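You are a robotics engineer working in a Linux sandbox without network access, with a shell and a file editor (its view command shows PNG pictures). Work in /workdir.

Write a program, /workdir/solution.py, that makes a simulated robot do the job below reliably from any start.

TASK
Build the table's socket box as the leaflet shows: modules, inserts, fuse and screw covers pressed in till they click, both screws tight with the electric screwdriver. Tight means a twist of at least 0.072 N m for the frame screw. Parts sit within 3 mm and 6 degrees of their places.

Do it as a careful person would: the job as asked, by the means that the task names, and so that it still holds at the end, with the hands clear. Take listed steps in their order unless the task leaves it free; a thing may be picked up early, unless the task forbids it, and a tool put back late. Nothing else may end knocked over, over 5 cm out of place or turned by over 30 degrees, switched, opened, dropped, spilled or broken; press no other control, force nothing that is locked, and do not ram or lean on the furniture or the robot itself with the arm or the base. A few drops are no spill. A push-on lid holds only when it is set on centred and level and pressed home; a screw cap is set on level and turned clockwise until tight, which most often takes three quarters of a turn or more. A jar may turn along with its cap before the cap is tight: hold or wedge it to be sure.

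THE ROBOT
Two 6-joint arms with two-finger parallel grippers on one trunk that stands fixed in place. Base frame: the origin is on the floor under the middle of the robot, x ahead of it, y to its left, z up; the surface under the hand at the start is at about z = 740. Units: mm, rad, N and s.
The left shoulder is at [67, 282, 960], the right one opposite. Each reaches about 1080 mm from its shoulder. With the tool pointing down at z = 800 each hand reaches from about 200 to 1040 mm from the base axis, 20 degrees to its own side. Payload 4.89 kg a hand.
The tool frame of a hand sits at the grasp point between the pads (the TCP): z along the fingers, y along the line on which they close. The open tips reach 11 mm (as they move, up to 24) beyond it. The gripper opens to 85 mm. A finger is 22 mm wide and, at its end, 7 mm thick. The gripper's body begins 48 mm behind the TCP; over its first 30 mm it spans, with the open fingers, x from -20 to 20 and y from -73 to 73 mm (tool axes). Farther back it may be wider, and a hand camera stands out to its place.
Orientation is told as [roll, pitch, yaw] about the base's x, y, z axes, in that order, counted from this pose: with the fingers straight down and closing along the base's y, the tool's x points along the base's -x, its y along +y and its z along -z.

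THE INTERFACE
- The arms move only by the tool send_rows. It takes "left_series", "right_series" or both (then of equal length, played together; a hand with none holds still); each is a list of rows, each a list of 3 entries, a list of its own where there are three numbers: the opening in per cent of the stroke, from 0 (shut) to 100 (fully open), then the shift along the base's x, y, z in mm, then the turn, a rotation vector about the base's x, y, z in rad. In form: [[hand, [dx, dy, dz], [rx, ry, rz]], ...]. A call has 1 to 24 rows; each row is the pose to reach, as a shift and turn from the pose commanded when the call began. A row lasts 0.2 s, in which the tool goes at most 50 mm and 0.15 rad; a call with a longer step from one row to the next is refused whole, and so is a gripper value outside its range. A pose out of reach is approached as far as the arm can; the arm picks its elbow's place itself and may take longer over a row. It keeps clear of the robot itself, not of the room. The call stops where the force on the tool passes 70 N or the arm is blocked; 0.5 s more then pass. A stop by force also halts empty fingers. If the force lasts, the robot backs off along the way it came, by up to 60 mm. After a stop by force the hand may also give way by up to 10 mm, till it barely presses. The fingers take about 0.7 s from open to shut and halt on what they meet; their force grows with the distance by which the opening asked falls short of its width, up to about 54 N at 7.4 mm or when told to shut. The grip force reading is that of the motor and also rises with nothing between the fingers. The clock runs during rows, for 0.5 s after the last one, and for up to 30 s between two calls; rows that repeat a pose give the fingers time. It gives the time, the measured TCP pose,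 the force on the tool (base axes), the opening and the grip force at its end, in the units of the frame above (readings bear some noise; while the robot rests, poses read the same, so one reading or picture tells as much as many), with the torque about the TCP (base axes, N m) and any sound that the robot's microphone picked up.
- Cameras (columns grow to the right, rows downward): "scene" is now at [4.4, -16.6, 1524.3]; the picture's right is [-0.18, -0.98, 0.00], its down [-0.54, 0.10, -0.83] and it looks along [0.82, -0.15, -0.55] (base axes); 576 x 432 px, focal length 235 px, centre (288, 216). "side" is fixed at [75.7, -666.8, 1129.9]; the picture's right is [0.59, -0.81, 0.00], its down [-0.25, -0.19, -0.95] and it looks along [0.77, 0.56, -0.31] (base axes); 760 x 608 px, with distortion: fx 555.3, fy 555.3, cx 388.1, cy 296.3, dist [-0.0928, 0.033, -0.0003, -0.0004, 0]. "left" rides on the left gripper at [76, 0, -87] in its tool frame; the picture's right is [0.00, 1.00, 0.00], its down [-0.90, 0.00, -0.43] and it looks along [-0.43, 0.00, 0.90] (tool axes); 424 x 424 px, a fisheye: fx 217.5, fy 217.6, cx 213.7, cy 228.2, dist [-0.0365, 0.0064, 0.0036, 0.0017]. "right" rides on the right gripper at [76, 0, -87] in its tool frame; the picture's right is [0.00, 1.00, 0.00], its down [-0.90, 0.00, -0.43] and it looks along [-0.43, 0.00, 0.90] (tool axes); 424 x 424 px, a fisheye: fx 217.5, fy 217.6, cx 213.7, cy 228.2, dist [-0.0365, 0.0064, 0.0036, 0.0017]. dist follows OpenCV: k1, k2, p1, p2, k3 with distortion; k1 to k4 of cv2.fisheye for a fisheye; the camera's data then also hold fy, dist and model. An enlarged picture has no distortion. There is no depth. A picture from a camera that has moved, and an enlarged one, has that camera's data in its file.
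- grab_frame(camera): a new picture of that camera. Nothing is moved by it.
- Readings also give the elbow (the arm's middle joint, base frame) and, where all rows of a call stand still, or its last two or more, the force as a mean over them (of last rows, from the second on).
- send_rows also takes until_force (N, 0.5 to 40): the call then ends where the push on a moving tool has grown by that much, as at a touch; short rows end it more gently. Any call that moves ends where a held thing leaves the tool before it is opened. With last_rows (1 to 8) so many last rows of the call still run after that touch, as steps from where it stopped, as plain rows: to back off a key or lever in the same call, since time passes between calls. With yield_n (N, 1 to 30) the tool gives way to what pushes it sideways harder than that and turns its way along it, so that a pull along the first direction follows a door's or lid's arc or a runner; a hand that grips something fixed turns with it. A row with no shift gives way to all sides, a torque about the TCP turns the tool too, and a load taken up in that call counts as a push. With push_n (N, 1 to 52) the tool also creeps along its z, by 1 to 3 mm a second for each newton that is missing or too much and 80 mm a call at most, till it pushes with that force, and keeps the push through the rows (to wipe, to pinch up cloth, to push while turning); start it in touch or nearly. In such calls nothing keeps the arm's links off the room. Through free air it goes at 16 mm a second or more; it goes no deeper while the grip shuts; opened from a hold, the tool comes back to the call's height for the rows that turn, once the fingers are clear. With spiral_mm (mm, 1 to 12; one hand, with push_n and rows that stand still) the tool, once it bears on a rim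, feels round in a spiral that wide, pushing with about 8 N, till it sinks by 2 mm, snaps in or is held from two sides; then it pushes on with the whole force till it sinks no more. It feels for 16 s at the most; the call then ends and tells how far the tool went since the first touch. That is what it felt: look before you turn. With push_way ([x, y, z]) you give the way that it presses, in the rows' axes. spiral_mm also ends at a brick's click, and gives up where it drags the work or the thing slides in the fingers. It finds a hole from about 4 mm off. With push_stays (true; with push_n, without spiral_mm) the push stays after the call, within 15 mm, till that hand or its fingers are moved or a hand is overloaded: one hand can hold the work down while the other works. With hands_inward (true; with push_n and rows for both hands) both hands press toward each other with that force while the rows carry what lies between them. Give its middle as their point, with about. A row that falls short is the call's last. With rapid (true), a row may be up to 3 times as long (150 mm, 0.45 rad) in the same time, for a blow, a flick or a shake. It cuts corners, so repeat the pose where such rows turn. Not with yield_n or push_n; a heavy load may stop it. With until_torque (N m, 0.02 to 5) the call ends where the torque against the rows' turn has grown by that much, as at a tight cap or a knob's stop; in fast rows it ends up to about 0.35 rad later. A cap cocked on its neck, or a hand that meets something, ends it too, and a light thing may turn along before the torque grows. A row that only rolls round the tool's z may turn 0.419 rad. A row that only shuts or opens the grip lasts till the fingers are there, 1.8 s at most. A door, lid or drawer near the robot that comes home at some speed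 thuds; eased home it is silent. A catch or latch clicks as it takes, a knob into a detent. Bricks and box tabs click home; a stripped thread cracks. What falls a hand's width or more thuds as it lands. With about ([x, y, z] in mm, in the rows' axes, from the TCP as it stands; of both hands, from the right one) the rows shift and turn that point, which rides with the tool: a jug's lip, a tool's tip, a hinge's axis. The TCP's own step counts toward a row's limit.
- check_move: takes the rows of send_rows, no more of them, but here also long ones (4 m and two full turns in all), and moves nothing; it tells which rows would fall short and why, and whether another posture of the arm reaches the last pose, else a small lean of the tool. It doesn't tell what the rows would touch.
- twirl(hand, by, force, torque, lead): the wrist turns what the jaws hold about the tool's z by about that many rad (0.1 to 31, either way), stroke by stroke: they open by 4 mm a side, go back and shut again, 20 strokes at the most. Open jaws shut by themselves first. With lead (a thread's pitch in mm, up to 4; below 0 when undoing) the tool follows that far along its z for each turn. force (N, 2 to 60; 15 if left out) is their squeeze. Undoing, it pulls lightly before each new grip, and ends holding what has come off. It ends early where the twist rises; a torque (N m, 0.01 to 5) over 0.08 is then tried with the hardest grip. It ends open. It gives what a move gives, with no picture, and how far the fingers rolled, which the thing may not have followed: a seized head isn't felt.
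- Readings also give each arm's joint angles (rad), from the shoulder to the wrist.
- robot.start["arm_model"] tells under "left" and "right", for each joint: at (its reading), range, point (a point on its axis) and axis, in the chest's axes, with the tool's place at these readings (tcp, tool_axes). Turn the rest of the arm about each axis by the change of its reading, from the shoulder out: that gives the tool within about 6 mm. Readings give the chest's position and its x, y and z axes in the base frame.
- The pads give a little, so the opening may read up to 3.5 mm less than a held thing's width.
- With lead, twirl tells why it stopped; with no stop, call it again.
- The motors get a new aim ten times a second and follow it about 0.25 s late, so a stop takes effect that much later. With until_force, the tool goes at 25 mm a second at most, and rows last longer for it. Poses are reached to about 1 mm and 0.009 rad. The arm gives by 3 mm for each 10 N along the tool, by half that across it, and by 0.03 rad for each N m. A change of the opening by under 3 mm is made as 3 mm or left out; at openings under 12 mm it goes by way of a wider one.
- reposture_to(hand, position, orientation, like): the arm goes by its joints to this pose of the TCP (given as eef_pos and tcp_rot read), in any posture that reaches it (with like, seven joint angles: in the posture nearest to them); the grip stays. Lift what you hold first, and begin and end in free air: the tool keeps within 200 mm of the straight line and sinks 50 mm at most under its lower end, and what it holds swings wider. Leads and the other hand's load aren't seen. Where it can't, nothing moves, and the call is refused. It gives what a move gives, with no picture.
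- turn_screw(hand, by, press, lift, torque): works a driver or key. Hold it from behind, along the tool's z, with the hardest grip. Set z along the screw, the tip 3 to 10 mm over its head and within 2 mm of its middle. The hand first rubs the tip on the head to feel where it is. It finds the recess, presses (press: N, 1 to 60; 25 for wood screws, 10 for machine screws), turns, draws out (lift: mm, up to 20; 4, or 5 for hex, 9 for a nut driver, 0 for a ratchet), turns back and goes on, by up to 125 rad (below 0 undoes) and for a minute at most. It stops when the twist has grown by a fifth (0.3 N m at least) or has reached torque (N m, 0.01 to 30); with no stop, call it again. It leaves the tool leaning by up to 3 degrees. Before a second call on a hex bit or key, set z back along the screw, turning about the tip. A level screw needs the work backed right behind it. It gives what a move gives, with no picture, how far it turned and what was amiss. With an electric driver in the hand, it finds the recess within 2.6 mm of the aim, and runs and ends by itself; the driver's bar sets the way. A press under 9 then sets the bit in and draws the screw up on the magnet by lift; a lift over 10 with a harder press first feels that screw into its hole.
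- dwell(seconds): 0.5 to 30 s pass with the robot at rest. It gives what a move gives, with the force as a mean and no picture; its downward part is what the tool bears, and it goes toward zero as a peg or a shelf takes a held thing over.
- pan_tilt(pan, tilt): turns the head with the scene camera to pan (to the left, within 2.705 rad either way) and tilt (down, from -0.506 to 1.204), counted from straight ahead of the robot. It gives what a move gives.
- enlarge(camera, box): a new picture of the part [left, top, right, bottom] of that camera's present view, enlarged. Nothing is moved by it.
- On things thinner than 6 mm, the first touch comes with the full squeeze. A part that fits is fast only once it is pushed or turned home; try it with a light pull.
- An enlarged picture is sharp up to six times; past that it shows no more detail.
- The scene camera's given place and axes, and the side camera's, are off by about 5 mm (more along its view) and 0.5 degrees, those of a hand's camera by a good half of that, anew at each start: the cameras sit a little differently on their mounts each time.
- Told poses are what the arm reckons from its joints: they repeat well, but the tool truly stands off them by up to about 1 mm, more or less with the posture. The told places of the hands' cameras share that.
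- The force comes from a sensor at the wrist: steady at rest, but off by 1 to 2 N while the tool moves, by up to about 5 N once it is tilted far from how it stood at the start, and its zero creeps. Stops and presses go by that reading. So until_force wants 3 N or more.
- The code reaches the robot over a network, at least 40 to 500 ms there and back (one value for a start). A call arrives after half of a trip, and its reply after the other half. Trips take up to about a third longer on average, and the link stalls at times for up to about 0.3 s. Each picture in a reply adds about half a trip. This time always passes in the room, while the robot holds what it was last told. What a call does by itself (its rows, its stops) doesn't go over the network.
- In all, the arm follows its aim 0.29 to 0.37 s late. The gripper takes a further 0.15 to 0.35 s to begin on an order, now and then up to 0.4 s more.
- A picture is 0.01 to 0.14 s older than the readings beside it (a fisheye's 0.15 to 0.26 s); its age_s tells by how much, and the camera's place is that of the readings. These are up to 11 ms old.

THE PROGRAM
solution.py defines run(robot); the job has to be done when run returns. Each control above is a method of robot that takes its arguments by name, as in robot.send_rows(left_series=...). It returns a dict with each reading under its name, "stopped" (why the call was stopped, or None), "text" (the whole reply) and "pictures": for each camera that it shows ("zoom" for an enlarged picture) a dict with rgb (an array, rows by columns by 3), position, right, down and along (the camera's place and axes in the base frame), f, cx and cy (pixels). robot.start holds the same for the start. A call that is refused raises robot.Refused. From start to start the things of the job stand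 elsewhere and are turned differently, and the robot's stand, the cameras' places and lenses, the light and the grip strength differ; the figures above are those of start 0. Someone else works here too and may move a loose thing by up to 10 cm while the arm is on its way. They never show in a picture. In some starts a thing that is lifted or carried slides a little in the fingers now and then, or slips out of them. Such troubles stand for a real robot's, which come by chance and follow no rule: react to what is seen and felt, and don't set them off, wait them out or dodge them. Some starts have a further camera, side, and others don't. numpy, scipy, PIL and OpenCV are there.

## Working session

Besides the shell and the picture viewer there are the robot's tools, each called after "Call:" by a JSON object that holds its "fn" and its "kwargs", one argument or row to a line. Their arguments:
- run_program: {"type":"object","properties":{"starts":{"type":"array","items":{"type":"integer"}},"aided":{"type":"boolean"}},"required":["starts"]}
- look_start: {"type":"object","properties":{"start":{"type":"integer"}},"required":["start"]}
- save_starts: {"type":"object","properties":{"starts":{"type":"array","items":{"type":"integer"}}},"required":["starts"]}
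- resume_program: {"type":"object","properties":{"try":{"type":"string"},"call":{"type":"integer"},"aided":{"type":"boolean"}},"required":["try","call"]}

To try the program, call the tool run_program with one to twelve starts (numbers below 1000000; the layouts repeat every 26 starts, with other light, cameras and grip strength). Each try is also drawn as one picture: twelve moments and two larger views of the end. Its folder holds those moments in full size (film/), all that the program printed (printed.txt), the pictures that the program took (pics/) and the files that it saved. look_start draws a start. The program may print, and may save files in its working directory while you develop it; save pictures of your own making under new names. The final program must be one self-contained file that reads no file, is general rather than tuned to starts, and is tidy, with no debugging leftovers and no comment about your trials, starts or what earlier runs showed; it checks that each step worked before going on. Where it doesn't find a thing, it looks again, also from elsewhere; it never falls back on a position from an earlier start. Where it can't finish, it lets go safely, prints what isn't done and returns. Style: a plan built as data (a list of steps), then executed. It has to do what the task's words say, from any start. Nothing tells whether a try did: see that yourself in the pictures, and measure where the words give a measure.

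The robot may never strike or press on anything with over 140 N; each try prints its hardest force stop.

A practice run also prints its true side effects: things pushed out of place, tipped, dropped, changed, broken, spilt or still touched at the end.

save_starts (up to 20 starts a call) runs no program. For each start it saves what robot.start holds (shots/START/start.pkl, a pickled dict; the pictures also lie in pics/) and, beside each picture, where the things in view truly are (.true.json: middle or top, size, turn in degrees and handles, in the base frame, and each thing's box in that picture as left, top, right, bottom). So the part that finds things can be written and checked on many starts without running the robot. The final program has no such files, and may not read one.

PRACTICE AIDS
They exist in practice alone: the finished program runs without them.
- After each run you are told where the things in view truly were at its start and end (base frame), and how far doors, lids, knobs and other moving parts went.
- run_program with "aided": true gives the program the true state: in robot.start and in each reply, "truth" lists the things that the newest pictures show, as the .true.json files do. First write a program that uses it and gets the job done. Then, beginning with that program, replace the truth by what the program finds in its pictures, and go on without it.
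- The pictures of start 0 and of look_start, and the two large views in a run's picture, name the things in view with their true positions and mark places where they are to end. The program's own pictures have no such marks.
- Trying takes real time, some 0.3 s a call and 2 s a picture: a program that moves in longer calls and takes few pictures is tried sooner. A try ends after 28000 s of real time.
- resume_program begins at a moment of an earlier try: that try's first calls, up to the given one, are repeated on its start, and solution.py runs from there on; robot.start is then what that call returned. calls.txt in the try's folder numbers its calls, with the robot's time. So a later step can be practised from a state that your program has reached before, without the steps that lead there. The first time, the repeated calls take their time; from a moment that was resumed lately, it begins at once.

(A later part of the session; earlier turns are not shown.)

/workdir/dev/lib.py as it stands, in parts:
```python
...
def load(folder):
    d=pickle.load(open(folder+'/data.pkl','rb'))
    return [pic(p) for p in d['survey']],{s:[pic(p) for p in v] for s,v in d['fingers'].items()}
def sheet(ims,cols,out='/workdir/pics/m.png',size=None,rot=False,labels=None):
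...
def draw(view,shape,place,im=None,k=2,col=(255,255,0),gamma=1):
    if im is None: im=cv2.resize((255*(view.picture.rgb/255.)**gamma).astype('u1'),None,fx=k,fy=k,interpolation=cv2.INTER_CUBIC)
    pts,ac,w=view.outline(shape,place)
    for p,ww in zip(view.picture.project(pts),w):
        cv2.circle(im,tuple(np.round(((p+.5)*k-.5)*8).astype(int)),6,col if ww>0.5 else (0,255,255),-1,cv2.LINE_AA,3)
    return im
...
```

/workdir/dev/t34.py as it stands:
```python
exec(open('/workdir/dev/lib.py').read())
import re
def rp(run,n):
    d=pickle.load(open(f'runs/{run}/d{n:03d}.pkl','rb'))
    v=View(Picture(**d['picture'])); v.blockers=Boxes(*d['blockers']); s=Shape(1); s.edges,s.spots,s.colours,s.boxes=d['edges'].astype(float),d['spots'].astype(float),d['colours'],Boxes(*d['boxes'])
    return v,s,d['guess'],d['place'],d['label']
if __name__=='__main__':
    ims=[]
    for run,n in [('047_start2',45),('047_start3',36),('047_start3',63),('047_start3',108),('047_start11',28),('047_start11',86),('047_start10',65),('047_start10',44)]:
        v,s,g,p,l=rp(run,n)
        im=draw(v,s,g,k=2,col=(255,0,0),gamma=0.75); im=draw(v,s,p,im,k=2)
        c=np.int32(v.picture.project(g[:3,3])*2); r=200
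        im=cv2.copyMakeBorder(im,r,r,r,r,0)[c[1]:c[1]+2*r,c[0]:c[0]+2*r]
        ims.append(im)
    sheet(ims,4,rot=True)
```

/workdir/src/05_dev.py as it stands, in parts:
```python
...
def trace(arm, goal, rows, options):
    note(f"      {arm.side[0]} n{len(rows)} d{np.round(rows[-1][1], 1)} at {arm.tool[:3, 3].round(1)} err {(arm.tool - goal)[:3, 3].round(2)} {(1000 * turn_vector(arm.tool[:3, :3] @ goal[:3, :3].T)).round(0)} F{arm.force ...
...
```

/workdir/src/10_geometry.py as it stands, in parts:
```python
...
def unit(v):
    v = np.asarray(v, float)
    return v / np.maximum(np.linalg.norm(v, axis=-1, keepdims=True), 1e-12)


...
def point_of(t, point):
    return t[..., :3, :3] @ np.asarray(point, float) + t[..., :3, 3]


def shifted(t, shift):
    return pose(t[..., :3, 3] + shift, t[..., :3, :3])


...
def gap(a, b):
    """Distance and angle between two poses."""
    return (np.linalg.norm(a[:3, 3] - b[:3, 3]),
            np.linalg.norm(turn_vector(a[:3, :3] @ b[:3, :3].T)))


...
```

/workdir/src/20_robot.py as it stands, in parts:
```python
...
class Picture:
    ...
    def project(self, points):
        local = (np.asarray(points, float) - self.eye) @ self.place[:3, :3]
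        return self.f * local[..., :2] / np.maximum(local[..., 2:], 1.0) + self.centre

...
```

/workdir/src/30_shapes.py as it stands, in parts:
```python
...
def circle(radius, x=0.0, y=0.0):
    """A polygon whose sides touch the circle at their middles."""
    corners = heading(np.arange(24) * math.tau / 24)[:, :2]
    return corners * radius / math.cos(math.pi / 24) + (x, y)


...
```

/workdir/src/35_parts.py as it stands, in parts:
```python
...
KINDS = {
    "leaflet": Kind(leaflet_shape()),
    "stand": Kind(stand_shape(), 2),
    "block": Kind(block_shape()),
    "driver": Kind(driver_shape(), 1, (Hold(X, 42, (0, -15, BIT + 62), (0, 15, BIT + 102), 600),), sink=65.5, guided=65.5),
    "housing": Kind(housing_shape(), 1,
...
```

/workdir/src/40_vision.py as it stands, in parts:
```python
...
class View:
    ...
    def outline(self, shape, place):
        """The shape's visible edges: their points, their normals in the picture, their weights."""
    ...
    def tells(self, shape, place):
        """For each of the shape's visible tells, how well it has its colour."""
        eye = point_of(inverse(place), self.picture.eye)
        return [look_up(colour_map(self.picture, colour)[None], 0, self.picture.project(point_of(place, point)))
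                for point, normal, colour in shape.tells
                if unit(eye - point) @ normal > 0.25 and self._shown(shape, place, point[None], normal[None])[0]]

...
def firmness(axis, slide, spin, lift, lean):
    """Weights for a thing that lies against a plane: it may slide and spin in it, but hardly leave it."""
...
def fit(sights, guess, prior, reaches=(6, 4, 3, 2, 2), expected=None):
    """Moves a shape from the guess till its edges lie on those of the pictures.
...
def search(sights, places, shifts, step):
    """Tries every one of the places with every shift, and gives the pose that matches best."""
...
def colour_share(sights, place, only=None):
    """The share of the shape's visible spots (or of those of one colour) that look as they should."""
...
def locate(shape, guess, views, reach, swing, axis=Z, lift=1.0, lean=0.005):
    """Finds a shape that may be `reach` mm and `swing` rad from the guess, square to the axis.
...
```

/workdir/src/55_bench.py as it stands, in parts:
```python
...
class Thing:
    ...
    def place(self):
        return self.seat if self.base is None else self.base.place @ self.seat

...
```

View /workdir/pics/m.png

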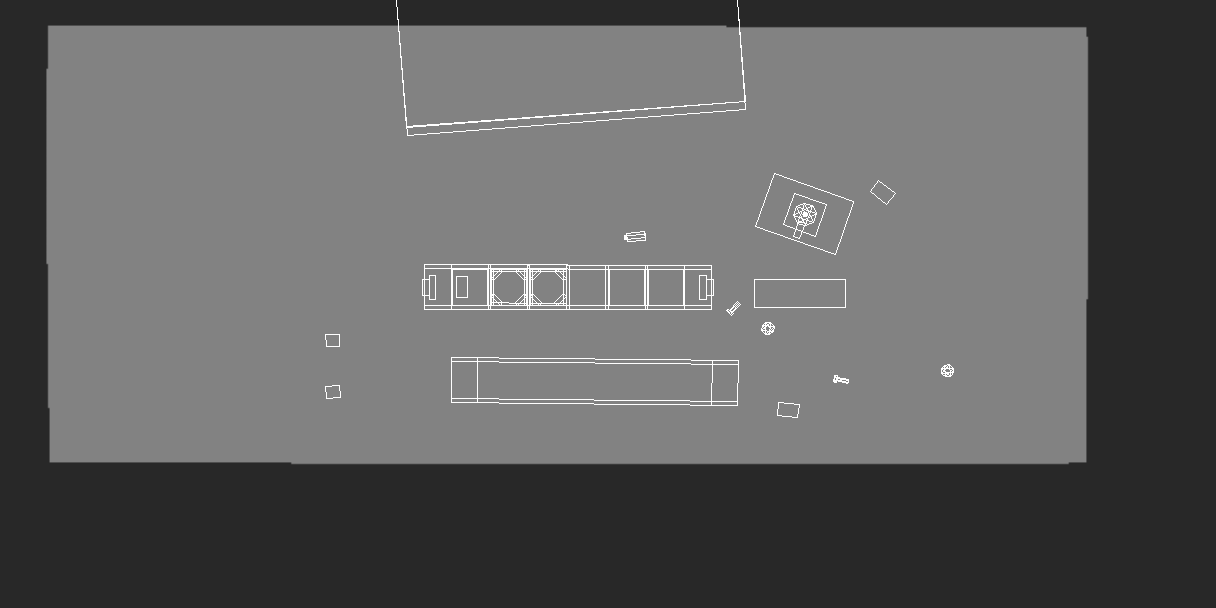

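```bash
cd /workdir; f(){ grep -v '^      ' runs/052_start$1/trace.txt | grep -v 'take: \|line up' | cut -c1-140; }; f 14 | sed -n '/ 7 fit carrier/,/ 8 fit carrier/p' | head -60; echo; f 16 | sed -n '/13 fit in the green/,/ 14 fit/p'; echo; f 25 | sed -n '/13 fit in the green/,/ 14 fit/p'
```

```text
ck 200 7 fit carrier the grey carrier
  #27 inspect grey carrier 0.80 lead 5.0 [ 0.2  0.8 -0.6] true-est [ 0.7 -0.9  0.6] tilt 0/0
  #28 inspect blue insert 0.90 lead 5.0 [ 0.9  0.  -0.6] true-est [0.1 0.7 0.1] tilt 90/89
blue insert: r w17 -30>60 c2.8 via [ 654. -216.] z1
  #29 confirm blue insert 0.90 [-0.5  0.1 -0.5]
  #30 held 0.56 [-0.3 -0.1  0.7] -0.0 true-est [ 0.1 -0.1 -0.1] tilt 0/0
  set down True 0.2
  #31 inspect blue insert 0.87 lead 4.7 [-0.2  0.1 -0.5] true-est [ 1.2 -0.9  0.5] tilt 0/1
blue insert: l w17 0>0 c0.1
  #32 confirm blue insert 0.95 [ 0.4 -0.   0.2]
  #33 held 0.87 [0.  0.1 0.1] -0.0 true-est [0.2 0.3 0.1] tilt 0/0
  #34 held 0.87 [-0.1 -0.1  0.1] -0.0 true-est [ 0.9 -0.3  0.2] tilt 0/0
  set down True -0.0
  #35 inspect grey carrier 0.86 lead 5.0 [ 0.5 -0.1 -1.3] true-est [ 0.5 -1.   1.3] tilt 0/0
  #36 inspect blue insert 0.90 lead 5.0 [ 0.3 -0.3  0.1] true-est [ 1.  -0.1 -0.1] tilt 0/1
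  #37 round blue insert 0.88 lead 5.0 [ 1.3 -0.3 -0.9] true-est [ 0.  -0.1  0.9] tilt 0/0
blue insert: l w17 0>0 c0.1
  #41 confirm blue insert 0.93 [-0.8  0.   0.1]
  #42 held 0.89 [-0.1 -0.  -0.1] 0.0 true-est [ 0.7 -0.1  0.3] tilt 0/0
  #43 held 0.87 [-0.1  0.   0. ] -0.0 true-est [-0.1  0.   0. ] tilt 0/0
  set down True 0.1
  #44 inspect grey carrier 0.87 lead 5.0 [ 0.2  0.5 -1.6] true-est [ 0.4 -1.1  1.6] tilt 0/0
  #45 inspect blue insert 0.89 lead 5.0 [ 0.1 -0.5 -0.5] true-est [ 1.1 -0.1  0.5] tilt 0/1
  #46 round blue insert 0.88 lead 5.0 [ 0.7 -0.9 -0.2] true-est [0.5 0.2 0.2] tilt 0/0
blue insert: l w15 0>0 c0.2
  #50 confirm blue insert 0.81 [ 0.4  0.8 -2.4]
  #51 held 0.65 [-0.  0.  0.] 0.0 true-est [0.2 0.5 2.8] tilt 0/0
  #52 confirm grey carrier 0.85 [ 0.1 -0.8 -0.5]
  in: touched True sunk 3.6 of 15.3 force [-0.  0. -1.] 
  push 0: sunk 16.3 moved [ -0.1   0.9 -12.7]  
  #53 confirm grey carrier 0.87 [-0.6  0.3 -0.2]
  nip left w17 stands 2.90 face 0.2
  #54 held 0.86 [-0.  -0.1  1. ] -0.0 true-est [0.  0.5 1.1] tilt 1/0
  set down True -0.9
  #55 inspect grey carrier 0.91 lead 5.0 [-0.1  0.9 -1.8] true-est [ 0.8 -0.9  1.8] tilt 0/0
grey carrier: l w45 0>0 c0.1
  #56 confirm grey carrier 0.80 [-0.4 -0.8 -0.1]
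  #57 held 0.79 [-0.2 -0.  -0. ] -0.0 true-est [0.1 0.6 0.7] tilt 0/0
  #58 confirm housing 0.86 [ 0.5 -0.7 -0.1]
  #59 held 0.83 [-0.1 -0.   0. ] -0.0 true-est [ 0.   0.5 -0.3] tilt 0/0
  #60 confirm housing 0.85 [ 0.1 -0.1 -0.1]
  in: touched True sunk 12.5 of 29.2 force [-0.  0.  1.] 
  press left lean 0: first 19.9, at 40 N -0.3 [-10.   6.  36.] heard: snap
ck 425 8 fit carrier the beige carrier

ck 507 13 fit in the green insert
  #81 inspect green insert 0.88 lead 3.9 [ 2.2 -0.1 -0.9] true-est [0.  0.5 0.4] tilt 90/90
green insert: r w17 60>-30 c2.4
  #82 confirm green insert 0.85 [-0.  -0.3  0.1]
  #83 held 0.70 [ 3.1 -0.4  5.5] -0.0 true-est [-0.7 -0.7  6.9] tilt 2/0
  #84 held 0.63 [-4.5  0.  -2.1] 0.0 true-est [-2.8 -0.1  2. ] tilt 1/0
  set down True -2.5
  #85 inspect green insert 0.80 lead 3.9 [ 0.5 -1.  -0.1] true-est [0.5 0.2 0.1] tilt 0/1
  #86 round green insert 0.78 lead 3.7 [ 1.4 -0.7 -1.2] true-est [-0.4 -0.1  1.2] tilt 0/0
green insert: r w15 0>0 c0.2
  #90 confirm green insert 0.75 [-0.1 -0.1 -1.4]
  #91 held 0.70 [0.2 0.2 0. ] 1.5 true-est [-0.4 -0.3  1.1] tilt 0/2
  #92 confirm housing 0.86 [ 1.  -0.2 -0.3]
  base 0.77 [ 0.   0.1 -0. ]
  #93 held 0.75 [-0.1 -0.  -0.1] 0.0 true-est [-0.1 -0.3  1.1] tilt 1/0
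  #94 confirm housing 0.83 [ 0.1 -0.  -0.4]
  base 0.74 [ 0.   0.1 -0. ]
  in: touched False sunk 12.6 of 12.4 force [-1. -1.  1.] 
  press right lean 0: first 1.0, at 30 N -0.8 [-9. -3. 30.] heard: snap
ck 626 14 fit in the frame

ck 610 13 fit in the green insert
  #100 inspect green insert 0.92 lead 5.0 [0.1 0.3 1.4] true-est [-0.2 -0.2 -1.9] tilt 90/90
green insert: r w17 0>0 c3.9 via [ 734. -328.] z0
  #101 confirm green insert 0.92 [ 0.  -0.4 -0.5]
  #102 held 0.85 [-0.1 -0.  -0. ] -0.0 true-est [ 0.7  0.1 -0.1] tilt 90/90
  set down True -0.1
  #103 inspect green insert 0.92 lead 5.0 [ 0.1 -0.3 -0.6] true-est [-0.1  0.2  0.1] tilt 90/90
green insert: r w17 60>-30 c2.4
  #104 confirm green insert 0.88 [-0.2  0.2  0.5]
  #105 held 0.80 [2.7 0.2 4.9] -0.0 true-est [-0.5  0.1  5.6] tilt 1/0
  #106 held 0.55 [-0. -0. -0.] -0.0 true-est [0. 0. 6.] tilt 1/0
  set down True -5.7
  #107 inspect green insert 0.83 lead 5.0 [ 1.   0.5 -0.3] true-est [ 0.4 -0.5  0.3] tilt 0/1
  #108 round green insert 0.87 lead 4.5 [ 1.8 -0.3 -0.4] true-est [-0.4  0.3  0.4] tilt 0/0
green insert: r w17 0>0 c0.2
  #112 confirm green insert 0.87 [-0.5 -0.  -0.2]
  #113 held 0.76 [-0.1 -0.1  1. ] 0.0 true-est [0.1 0.5 1.2] tilt 1/0
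  #114 confirm housing 0.80 [ 1.2 -1.   0.3]
  base 0.76 [0.6 0.9 0. ]
  #115 held 0.68 [-0.1 -0.1  6.1] -0.0 true-est [-0.6  0.5  6.9] tilt 1/0
  #116 confirm housing 0.79 [0.5 0.  0.6]
  base 0.60 [0.1 0.  0. ]
  #117 held 0.53 [ 0.   0.1 -0. ] -0.0 true-est [-0.3  0.4  6.7] tilt 1/0
  #118 confirm housing 0.83 [-0.4 -0.   0.9]
  base 0.79 [-0.1  0.1  0. ]
  in: touched False sunk 22.1 of 22.3 force [ 0. -1.  1.] 
  press right lean 0: first 1.2, at 30 N -1.3 [-12.  -3.  29.] heard: snap
ck 726 14 fit in the frame
```

```bash
cd /workdir; cat > /tmp/t.py <<'EOF'
__name__='x'
exec(open('/workdir/dev/t34.py').read())
ims=[]
for run,n in [('052_start14',34),('052_start14',43),('052_start16',83),('052_start16',84),('052_start25',105),('052_start25',106),('052_start25',113),('052_start25',115)]:
    v,s,g,p,l=rp(run,n)
    im=draw(v,s,g,k=2,col=(255,0,0),gamma=0.75); im=draw(v,s,p,im,k=2)
    name=l[5:-5]
    for pt,nn,c in KINDS[name].shape.tells:
        if pt[2]>0: cv2.circle(im,tuple(np.int32((v.picture.project(point_of(p,pt))+.5)*2)),3,(0,255,255),1)
    print(l,np.round(v.tells(KINDS[name].shape,p),2),np.round(v.tells(KINDS[name].shape,g),2))
    c=np.int32(v.picture.project(g[:3,3])*2); r=160
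    im=cv2.copyMakeBorder(im,r,r,r,r,0)[c[1]:c[1]+2*r,c[0]:c[0]+2*r]
    ims.append(im)
sheet(ims,4,rot=True)
EOF
python3 /tmp/t.py
```

```text
held blue insert 0.87 [1.   0.99 0.03 0.23] [1.   0.99 0.03 0.23]
held blue insert 0.87 [0.86 0.7  0.33 0.41] [0.47 0.33 0.33 0.72]
held green insert 0.70 [0.66 0.   0.   0.26] [1. 1. 1. 1.]
held green insert 0.63 [1.   1.   0.94 1.  ] [0.16 0.   0.   0.  ]
held green insert 0.80 [0.   0.17 0.26 0.04] [1. 1. 1. 1.]
held green insert 0.55 [0.   0.09 0.12 0.  ] [0.   0.   0.12 0.  ]
held green insert 0.76 [1. 1. 1. 1.] [1. 1. 1. 1.]
held green insert 0.68 [1. 1. 1. 1.] [1. 1. 1. 1.]
```

View /workdir/pics/m.png

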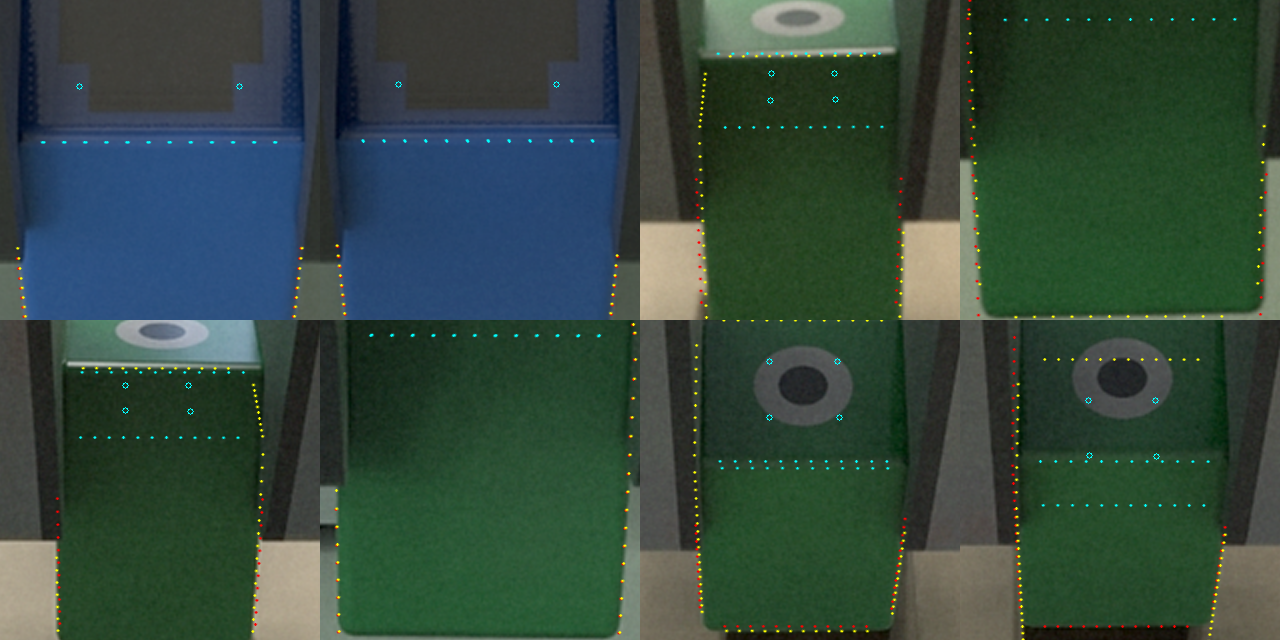

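```bash
cd /workdir; cat dev/t37.py; cat dev/t44.py; ls -d runs/04[7-9]* runs/05* | tr '\n' ' '; grep -h ' held .*true-est' runs/05[12]*/trace.txt | wc -l
```

```text
__name__='x'
exec(open('/workdir/dev/t34.py').read())
E=[]
for f in sorted(glob.glob('runs/047_start*/trace.txt')+glob.glob('runs/051_start*/trace.txt'))[int(sys.argv[1])::2]:
    run=f.split('/')[1]
    for m in re.finditer(r'#(\d+) held (\S+) \[(.*?)\] (\S+) ?(true-est \[(.*?)\] (.*))?$',open(f).read(),re.M):
        v,s,g,p,l=rp(run,int(m.group(1))); k=' '.join(l.split()[1:-1]).rstrip(' 12')
        if s.size>300: s=KINDS[k].shape
        T=v.picture.tool[:3,:3]; out=[]
        for fn in (locate_held_old,locate_held):
            q,sup=fn(s,g,[v]); d=(q-g)[:3,3]@T; a=np.degrees(turn_vector(q[:3,:3]@g[:3,:3].T)@T[:,1])
            e=(np.array(m.group(6).split(),float)+(p-q)[:3,3]) if m.group(6) else np.zeros(3)
            out.append((q,sup,d,a,e))
        if np.linalg.norm(out[0][4])<12: E.append([np.linalg.norm(o[4]) for o in out])
        if gap(out[0][0],out[1][0])[0]>1.5:
            print(run[:3],run[9:],m.group(1),k,*[f"| {sup:.2f} {d[[0,2]].round(1)} {a:.0f}deg err {np.linalg.norm(e):.1f}" for q,sup,d,a,e in out],m.group(7) or '')
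print(len(E),np.mean(E,0),(np.array(E)>3).sum(0))
exec(open('/workdir/dev/t34.py').read().split("if __name__")[0])
from collections import defaultdict
D=defaultdict(list)
for f in sorted(glob.glob('runs/051_start*/d*.pkl')+glob.glob('runs/047_start*/d*.pkl')):
    run,n=f.split('/')[1],int(f[-7:-4])
    lab=pickle.load(open(f,'rb'))['label']
    if not lab.startswith('held'): continue
    v,s,g,p,l=rp(run,n); k=' '.join(l.split()[1:-1]).rstrip(' 12')
    t=v.tells(KINDS[k].shape,p)
    if t: D[k].append((round(float(np.mean(t)),2),len(t),run[:3]+run[9:],n))
for k,v in D.items(): print(k,len(v),sorted(v)[:5])
runs/047_start0 runs/047_start1 runs/047_start10 runs/047_start11 runs/047_start12 runs/047_start2 runs/047_start3 runs/047_start4 runs/047_start5 runs/047_start7 runs/047_start8 runs/047_start9 runs/048_start5 runs/049_start11 runs/050_start5 runs/051_start0 runs/051_start1 runs/051_start11 runs/051_start12 runs/051_start13 runs/051_start3 runs/051_start4 runs/051_start5 runs/051_start6 runs/051_start7 runs/051_start8 runs/051_start9 runs/052_start14 runs/052_start15 runs/052_start16 runs/052_start17 runs/052_start18 runs/052_start19 runs/052_start20 runs/052_start21 runs/052_start22 runs/052_start23 runs/052_start24 runs/052_start25 615
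```

```bash
cd /workdir; cat > dev/t51.py <<'EOF'
__name__='x'
exec(open('/workdir/dev/t34.py').read())
def cands(shape, guess, views):
    sights, picture = [(view, shape) for view in views], views[-1].picture
    closing, sight, slack = picture.tool[:3, 1], picture.place[:3, 2], max(1, gap(picture.tool, guess)[0] / 40)
    snug = firmness(closing, 0.1, 0.001, 0.1, 0.001) / slack ** 2
    fits = [fit(sights, guess, snug)]
    for way, least, most in ((unit(np.cross(closing, sight)), -7, 7), (-Z, 1, 12), (picture.tool[:3, 2], 1, 12)):
        fits.append(fit(sights, search(sights, [guess], np.arange(least, most, 0.3)[:, None] * way, 0.3), snug))
    if max(support for _, support in fits) < 0.7:
        swung, _ = locate(shape, guess, views, 9, min(0.35, 25 / shape.size), closing, 0.1, 0.001)
        fits.append(fit(sights, shifted(swung, (guess - swung)[:3, 3] @ sight * sight * (shape.size < 40)), snug))
    return fits, sights
E=[]
for f in sorted(glob.glob('runs/047_start*/trace.txt')+glob.glob('runs/05[12]_start*/trace.txt'))[int(sys.argv[1])::2]:
    run=f.split('/')[1]
    for m in re.finditer(r'#(\d+) held (\S+) \[(.*?)\] (\S+) ?(true-est \[(.*?)\] (.*))?$',open(f).read(),re.M):
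        if not m.group(6): continue
        v,s,g,p,l=rp(run,int(m.group(1))); k=' '.join(l.split()[1:-1]).rstrip(' 12')
        if s.size>300 or k=='driver': continue
        T=v.picture.tool[:3,:3]; out=[]; true=np.array(m.group(6).split(),float)+p[:3,3]
        fits,sights=cands(s,g,[v])
        for q,sup in fits:
            t=v.tells(KINDS[k].shape,q)
            out.append(dict(q=q,sup=sup,col=colour_share(sights,q),tells=t,d=(q-g)[:3,3],ang=gap(q,g)[1],err=np.linalg.norm(true-q[:3,3]),n=len(v.outline(s,q)[0])))
        E.append((run,int(m.group(1)),k,np.linalg.norm(true-g[:3,3]),out))
pickle.dump(E,open(f'/tmp/held{sys.argv[1]}.pkl','wb'))
EOF
time (python3 dev/t51.py 0 & python3 dev/t51.py 1; wait)
cat > dev/t52.py <<'EOF'
import pickle,numpy as np,itertools
E=pickle.load(open('/tmp/held0.pkl','rb'))+pickle.load(open('/tmp/held1.pkl','rb'))
E=[e for e in E if e[3]<14]
print(len(E),'slid',sum(e[3]>3 for e in E),'best possible',sum(min(c['err'] for c in e[4])>3 for e in E))
def choose(e,wc,wm,wt,thr,wa=0.5):
    C=e[4]
    if C[0]['sup']>=thr and np.linalg.norm(C[0]['d'])<=1: return C[0]
    return max(C,key=lambda c:c['sup']+wc*c['col']-wm*np.linalg.norm(c['d']*(1,1,.6))-wa*c['ang']+wt*np.mean(c['tells'] or 0.7))
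if __name__=='__main__':
  R=[]
  for P in itertools.product((0.3,0.6,1,1.5),(0.015,0.025,0.035,0.05),(0,0.1,0.2,0.3),(0.78,0.9)):
    er=np.array([choose(e,*P)['err'] for e in E]); R.append(((er>3).sum(),round(er.mean(),3),P))
  print([r for r in R if r[2]==(0.3,0.015,0,0.78)]); [print(r) for r in sorted(R)[:8]]
EOF
python3 dev/t52.py
```

```text
797 slid 35 best possible 26
[(np.int64(37), np.float64(1.343), (0.3, 0.015, 0, 0.78))]
(np.int64(30), np.float64(1.294), (0.3, 0.05, 0.2, 0.78))
(np.int64(30), np.float64(1.296), (0.6, 0.05, 0.2, 0.78))
(np.int64(30), np.float64(1.297), (0.3, 0.05, 0.3, 0.78))
(np.int64(30), np.float64(1.297), (0.6, 0.05, 0.3, 0.78))
(np.int64(30), np.float64(1.299), (0.3, 0.035, 0.2, 0.78))
(np.int64(30), np.float64(1.302), (0.3, 0.035, 0.3, 0.78))
(np.int64(30), np.float64(1.302), (0.6, 0.035, 0.2, 0.78))
(np.int64(30), np.float64(1.304), (0.6, 0.035, 0.3, 0.78))
real	2m2.011s
user	3m52.752s
sys	0m1.093s
```

```bash
cd /workdir; cat > /tmp/t.py <<'EOF'
__name__='x'
exec(open('/workdir/dev/t52.py').read())
for e in E:
    a,b=choose(e,0.3,0.015,0,0.78),choose(e,0.6,0.035,0.25,0.78)
    if max(a['err'],b['err'],e[3])>3.3:
        print(e[0][:3]+e[0][9:],e[1],e[2][:8],f"g{e[3]:.1f} old {a['err']:.1f} new {b['err']:.1f} |",' '.join(f"[{c['sup']:.2f} {c['col']:.1f} {np.mean(c['tells'] or -1):.1f} m{np.linalg.norm(c['d']):.0f} e{c['err']:.0f}]" for c in e[4]))
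EOF
python3 /tmp/t.py | cut -c1-190
```

```text
797 slid 35 best possible 26
04710 112 purple i g3.6 old 1.0 new 1.0 | [0.36 0.9 0.4 m0 e4] [0.94 0.9 1.0 m3 e1] [0.51 0.4 1.0 m3 e5] [0.86 0.9 0.5 m10 e12]
04712 46 blue ins g4.6 old 4.3 new 4.3 | [0.52 1.0 0.5 m0 e5] [0.64 0.9 1.0 m1 e4] [0.49 1.0 0.5 m1 e6] [0.48 1.0 1.0 m3 e7] [0.53 0.9 0.6 m1 e4]
04712 62 blue ins g4.3 old 4.5 new 6.1 | [0.72 0.8 0.5 m0 e4] [0.64 0.8 0.5 m0 e4] [0.71 0.8 0.4 m1 e5] [0.70 0.8 1.0 m2 e6]
0473 13 switch g2.9 old 3.8 new 3.8 | [0.69 1.0 1.0 m0 e3] [0.70 1.0 1.0 m0 e3] [0.79 1.0 1.0 m1 e4] [0.77 1.0 1.0 m1 e4]
0473 46 blue ins g3.8 old 3.4 new 3.4 | [0.32 0.6 0.0 m0 e4] [0.58 0.5 0.0 m2 e3] [0.49 0.6 0.0 m5 e8] [0.23 0.6 0.5 m3 e7] [0.86 0.5 0.0 m1 e3]
0473 63 blue ins g6.2 old 6.0 new 8.4 | [0.62 0.6 0.5 m0 e6] [0.62 0.6 0.5 m0 e6] [0.34 0.5 0.0 m1 e8] [0.60 0.7 1.0 m3 e8] [0.86 0.6 0.0 m1 e6]
0473 113 purple i g4.0 old 4.0 new 4.0 | [0.88 0.9 0.9 m0 e4] [0.88 0.9 0.9 m0 e4] [0.86 0.9 0.9 m1 e5] [0.86 0.9 0.9 m1 e5]
0473 115 purple i g3.5 old 3.5 new 3.5 | [0.90 0.9 1.0 m0 e4] [0.90 0.9 1.0 m0 e4] [0.61 0.8 1.0 m1 e5] [0.88 0.9 1.0 m1 e4]
0473 125 purple i g3.3 old 3.3 new 3.3 | [0.85 0.9 0.9 m0 e3] [0.86 0.9 0.9 m0 e3] [0.84 0.9 0.9 m1 e4] [0.83 0.9 0.9 m1 e4]
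0473 127 purple i g3.3 old 3.4 new 3.4 | [0.85 0.9 1.0 m0 e3] [0.85 0.9 1.0 m0 e3] [0.54 0.9 1.0 m2 e5] [0.56 0.9 1.0 m2 e5]
05113 15 mains g6.2 old 0.9 new 0.9 | [0.32 0.5 0.6 m0 e6] [0.29 0.5 0.5 m1 e6] [0.77 0.6 0.8 m6 e1] [0.78 0.6 0.8 m7 e1]
05113 51 grey car g3.4 old 1.6 new 1.6 | [0.45 0.6 1.0 m0 e3] [0.38 0.9 1.0 m4 e4] [0.73 0.9 1.0 m4 e1] [0.81 0.9 1.0 m5 e2]
0518 80 blue ins g5.7 old 5.6 new 5.6 | [0.68 1.0 0.5 m0 e6] [0.68 1.0 0.5 m0 e6] [0.66 1.0 0.3 m0 e6] [0.67 1.0 0.5 m1 e6] [0.66 1.0 0.0 m1 e5]
05216 83 green in g0.9 old 7.0 new 1.3 | [0.69 0.4 1.0 m1 e1] [0.48 0.4 0.2 m6 e6] [0.70 0.5 0.2 m6 e7] [0.55 0.4 0.1 m10 e11] [0.64 0.3 0.5 m5 e6]
05216 84 green in g6.0 old 3.4 new 3.4 | [0.60 0.8 0.1 m0 e6] [0.63 1.0 1.0 m5 e3] [0.48 0.8 0.1 m1 e7] [0.58 0.8 0.1 m1 e6] [0.62 0.9 0.9 m5 e3]
05218 60 beige ca g8.6 old 0.6 new 0.6 | [0.19 0.7 1.0 m0 e9] [0.38 0.7 1.0 m2 e8] [0.68 0.9 1.0 m9 e1] [0.43 0.9 1.0 m7 e2] [0.79 0.9 1.0 m9 e1]
04711 54 purple i g3.4 old 3.4 new 3.4 | [0.91 1.0 1.0 m0 e3] [0.91 1.0 1.0 m0 e3] [0.83 1.0 1.0 m1 e4] [0.83 1.0 1.0 m1 e4]
04711 56 purple i g3.5 old 3.6 new 3.6 | [0.87 1.0 1.0 m0 e4] [0.87 1.0 1.0 m0 e4] [0.87 1.0 1.0 m1 e4] [0.87 1.0 1.0 m1 e4]
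04711 64 purple i g3.4 old 3.4 new 3.4 | [0.91 1.0 1.0 m0 e3] [0.90 1.0 1.0 m0 e3] [0.81 1.0 1.0 m1 e4] [0.80 1.0 1.0 m1 e4]
04711 66 purple i g3.2 old 3.3 new 3.3 | [0.84 1.0 1.0 m0 e3] [0.84 1.0 1.0 m0 e3] [0.85 1.0 1.0 m1 e4] [0.85 1.0 1.0 m1 e4]
04711 74 purple i g1.8 old 3.3 new 3.3 | [0.57 1.0 1.0 m1 e2] [0.62 1.0 1.0 m1 e2] [0.65 1.0 1.0 m2 e3] [0.65 1.0 1.0 m2 e3] [0.26 0.8 1.0 m0 e2]
04711 76 purple i g5.3 old 5.3 new 5.3 | [0.79 1.0 1.0 m0 e5] [0.73 1.0 1.0 m1 e5] [0.60 1.0 1.0 m1 e6] [0.61 1.0 1.0 m1 e6]
04711 78 purple i g5.2 old 5.2 new 5.2 | [0.77 1.0 1.0 m0 e5] [0.70 1.0 1.0 m1 e5] [0.61 1.0 1.0 m1 e6] [0.62 1.0 1.0 m1 e6]
04711 90 purple i g3.4 old 3.5 new 3.5 | [0.85 1.0 1.0 m0 e4] [0.85 1.0 1.0 m0 e4] [0.85 1.0 1.0 m1 e4] [0.86 1.0 1.0 m1 e4]
0474 21 inlet g6.1 old 3.8 new 3.8 | [0.26 0.5 -1.0 m0 e6] [0.56 0.8 -1.0 m4 e4] [0.40 0.5 -1.0 m2 e8] [0.38 0.4 -1.0 m3 e9] [0.54 0.8 -1.0 m4 e4]
0477 60 purple i g2.5 old 3.6 new 2.6 | [0.74 0.9 0.0 m0 e3] [0.74 0.9 0.0 m0 e3] [0.75 1.0 0.0 m1 e4] [0.75 1.0 0.0 m1 e4]
0477 76 purple i g3.1 old 3.9 new 3.9 | [0.65 0.4 1.0 m0 e3] [0.65 0.4 1.0 m0 e3] [0.71 0.4 1.0 m1 e4] [0.62 0.4 1.0 m1 e4]
0477 89 purple i g2.5 old 3.4 new 3.4 | [0.73 0.9 1.0 m0 e3] [0.73 0.9 1.0 m0 e3] [0.83 0.9 1.0 m1 e3] [0.83 0.9 1.0 m1 e3]
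0479 17 mains g4.4 old 0.9 new 0.9 | [0.25 0.8 0.5 m0 e4] [0.38 0.9 0.9 m5 e4] [0.72 1.0 0.9 m5 e1] [0.62 1.0 0.9 m6 e2]
05112 28 mains g3.8 old 1.8 new 1.8 | [0.37 0.6 0.4 m0 e4] [0.37 0.6 0.4 m0 e4] [0.80 0.6 0.8 m4 e2] [0.80 0.6 0.8 m4 e2]
05112 68 purple i g5.2 old 3.7 new 3.7 | [0.53 0.9 0.3 m0 e5] [0.81 0.9 1.0 m1 e4] [0.42 1.0 0.1 m1 e6] [0.53 0.9 0.3 m1 e6]
05112 88 fuse g5.0 old 5.1 new 5.1 | [0.32 1.0 1.0 m0 e5] [0.51 1.0 1.0 m1 e5] [0.49 1.0 1.0 m2 e7] [0.44 0.9 1.0 m3 e7] [0.42 1.0 1.0 m1 e5]
05112 93 fuse g3.5 old 3.4 new 3.4 | [0.45 0.9 1.0 m0 e3] [0.48 0.9 1.0 m0 e3] [0.39 0.9 1.0 m1 e4] [0.44 0.9 1.0 m1 e4] [0.63 0.9 -1.0 m1 e3]
0513 15 switch g3.1 old 3.6 new 3.6 | [0.59 0.9 1.0 m0 e3] [0.61 0.9 1.0 m0 e3] [0.68 0.9 1.0 m1 e4] [0.76 0.9 1.0 m1 e4]
0513 19 mains g4.5 old 2.7 new 2.7 | [0.33 0.7 0.8 m0 e4] [0.41 0.8 0.7 m2 e5] [0.66 0.8 1.0 m4 e1] [0.37 0.8 1.0 m3 e2] [0.75 0.8 1.0 m7 e3]
0513 23 mains g8.1 old 2.3 new 2.3 | [0.18 0.8 0.6 m0 e8] [0.30 0.7 0.7 m5 e7] [0.64 0.9 0.8 m11 e3] [0.64 0.9 0.8 m11 e3] [0.67 0.9 0.8 m10 e2]
0515 57 grey car g5.2 old 1.2 new 1.2 | [0.16 0.8 1.0 m0 e5] [0.44 0.9 0.8 m4 e6] [0.66 1.0 1.0 m9 e4] [0.41 1.0 1.0 m5 e0] [0.86 1.0 1.0 m6 e1]
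05217 54 purple i g2.6 old 6.5 new 1.3 | [0.43 0.6 1.0 m0 e3] [0.69 0.9 1.0 m2 e3] [0.82 0.9 0.2 m8 e6] [0.76 0.9 1.0 m4 e1]
05217 55 purple i g6.5 old 6.8 new 2.7 | [0.67 1.0 0.0 m0 e7] [0.68 0.9 1.0 m5 e3] [0.61 1.0 0.0 m1 e7] [0.63 1.0 0.0 m1 e7] [0.49 1.0 0.3 m5 e3]
05225 105 green in g0.7 old 5.6 new 0.5 | [0.76 0.6 1.0 m0 e0] [0.71 0.7 0.0 m5 e5] [0.80 0.7 0.1 m6 e6] [0.67 0.7 0.4 m8 e8]
05225 106 green in g6.0 old 6.0 new 3.4 | [0.55 1.0 0.1 m0 e6] [0.59 0.8 1.0 m5 e3] [0.53 0.9 0.0 m1 e7] [0.52 1.0 0.0 m2 e8] [0.59 1.0 0.7 m5 e3]
05225 115 green in g1.1 old 6.9 new 0.9 | [0.63 0.9 1.0 m0 e1] [0.62 0.9 1.0 m0 e1] [0.68 0.9 1.0 m6 e7] [0.68 1.0 1.0 m6 e7] [0.63 1.0 1.0 m1 e1]
05225 117 green in g6.8 old 6.7 new 6.7 | [0.53 0.8 1.0 m0 e7] [0.51 0.9 1.0 m3 e6] [0.66 0.6 0.5 m8 e14] [0.65 0.6 0.5 m8 e15] [0.44 1.0 1.0 m3 e6]
```

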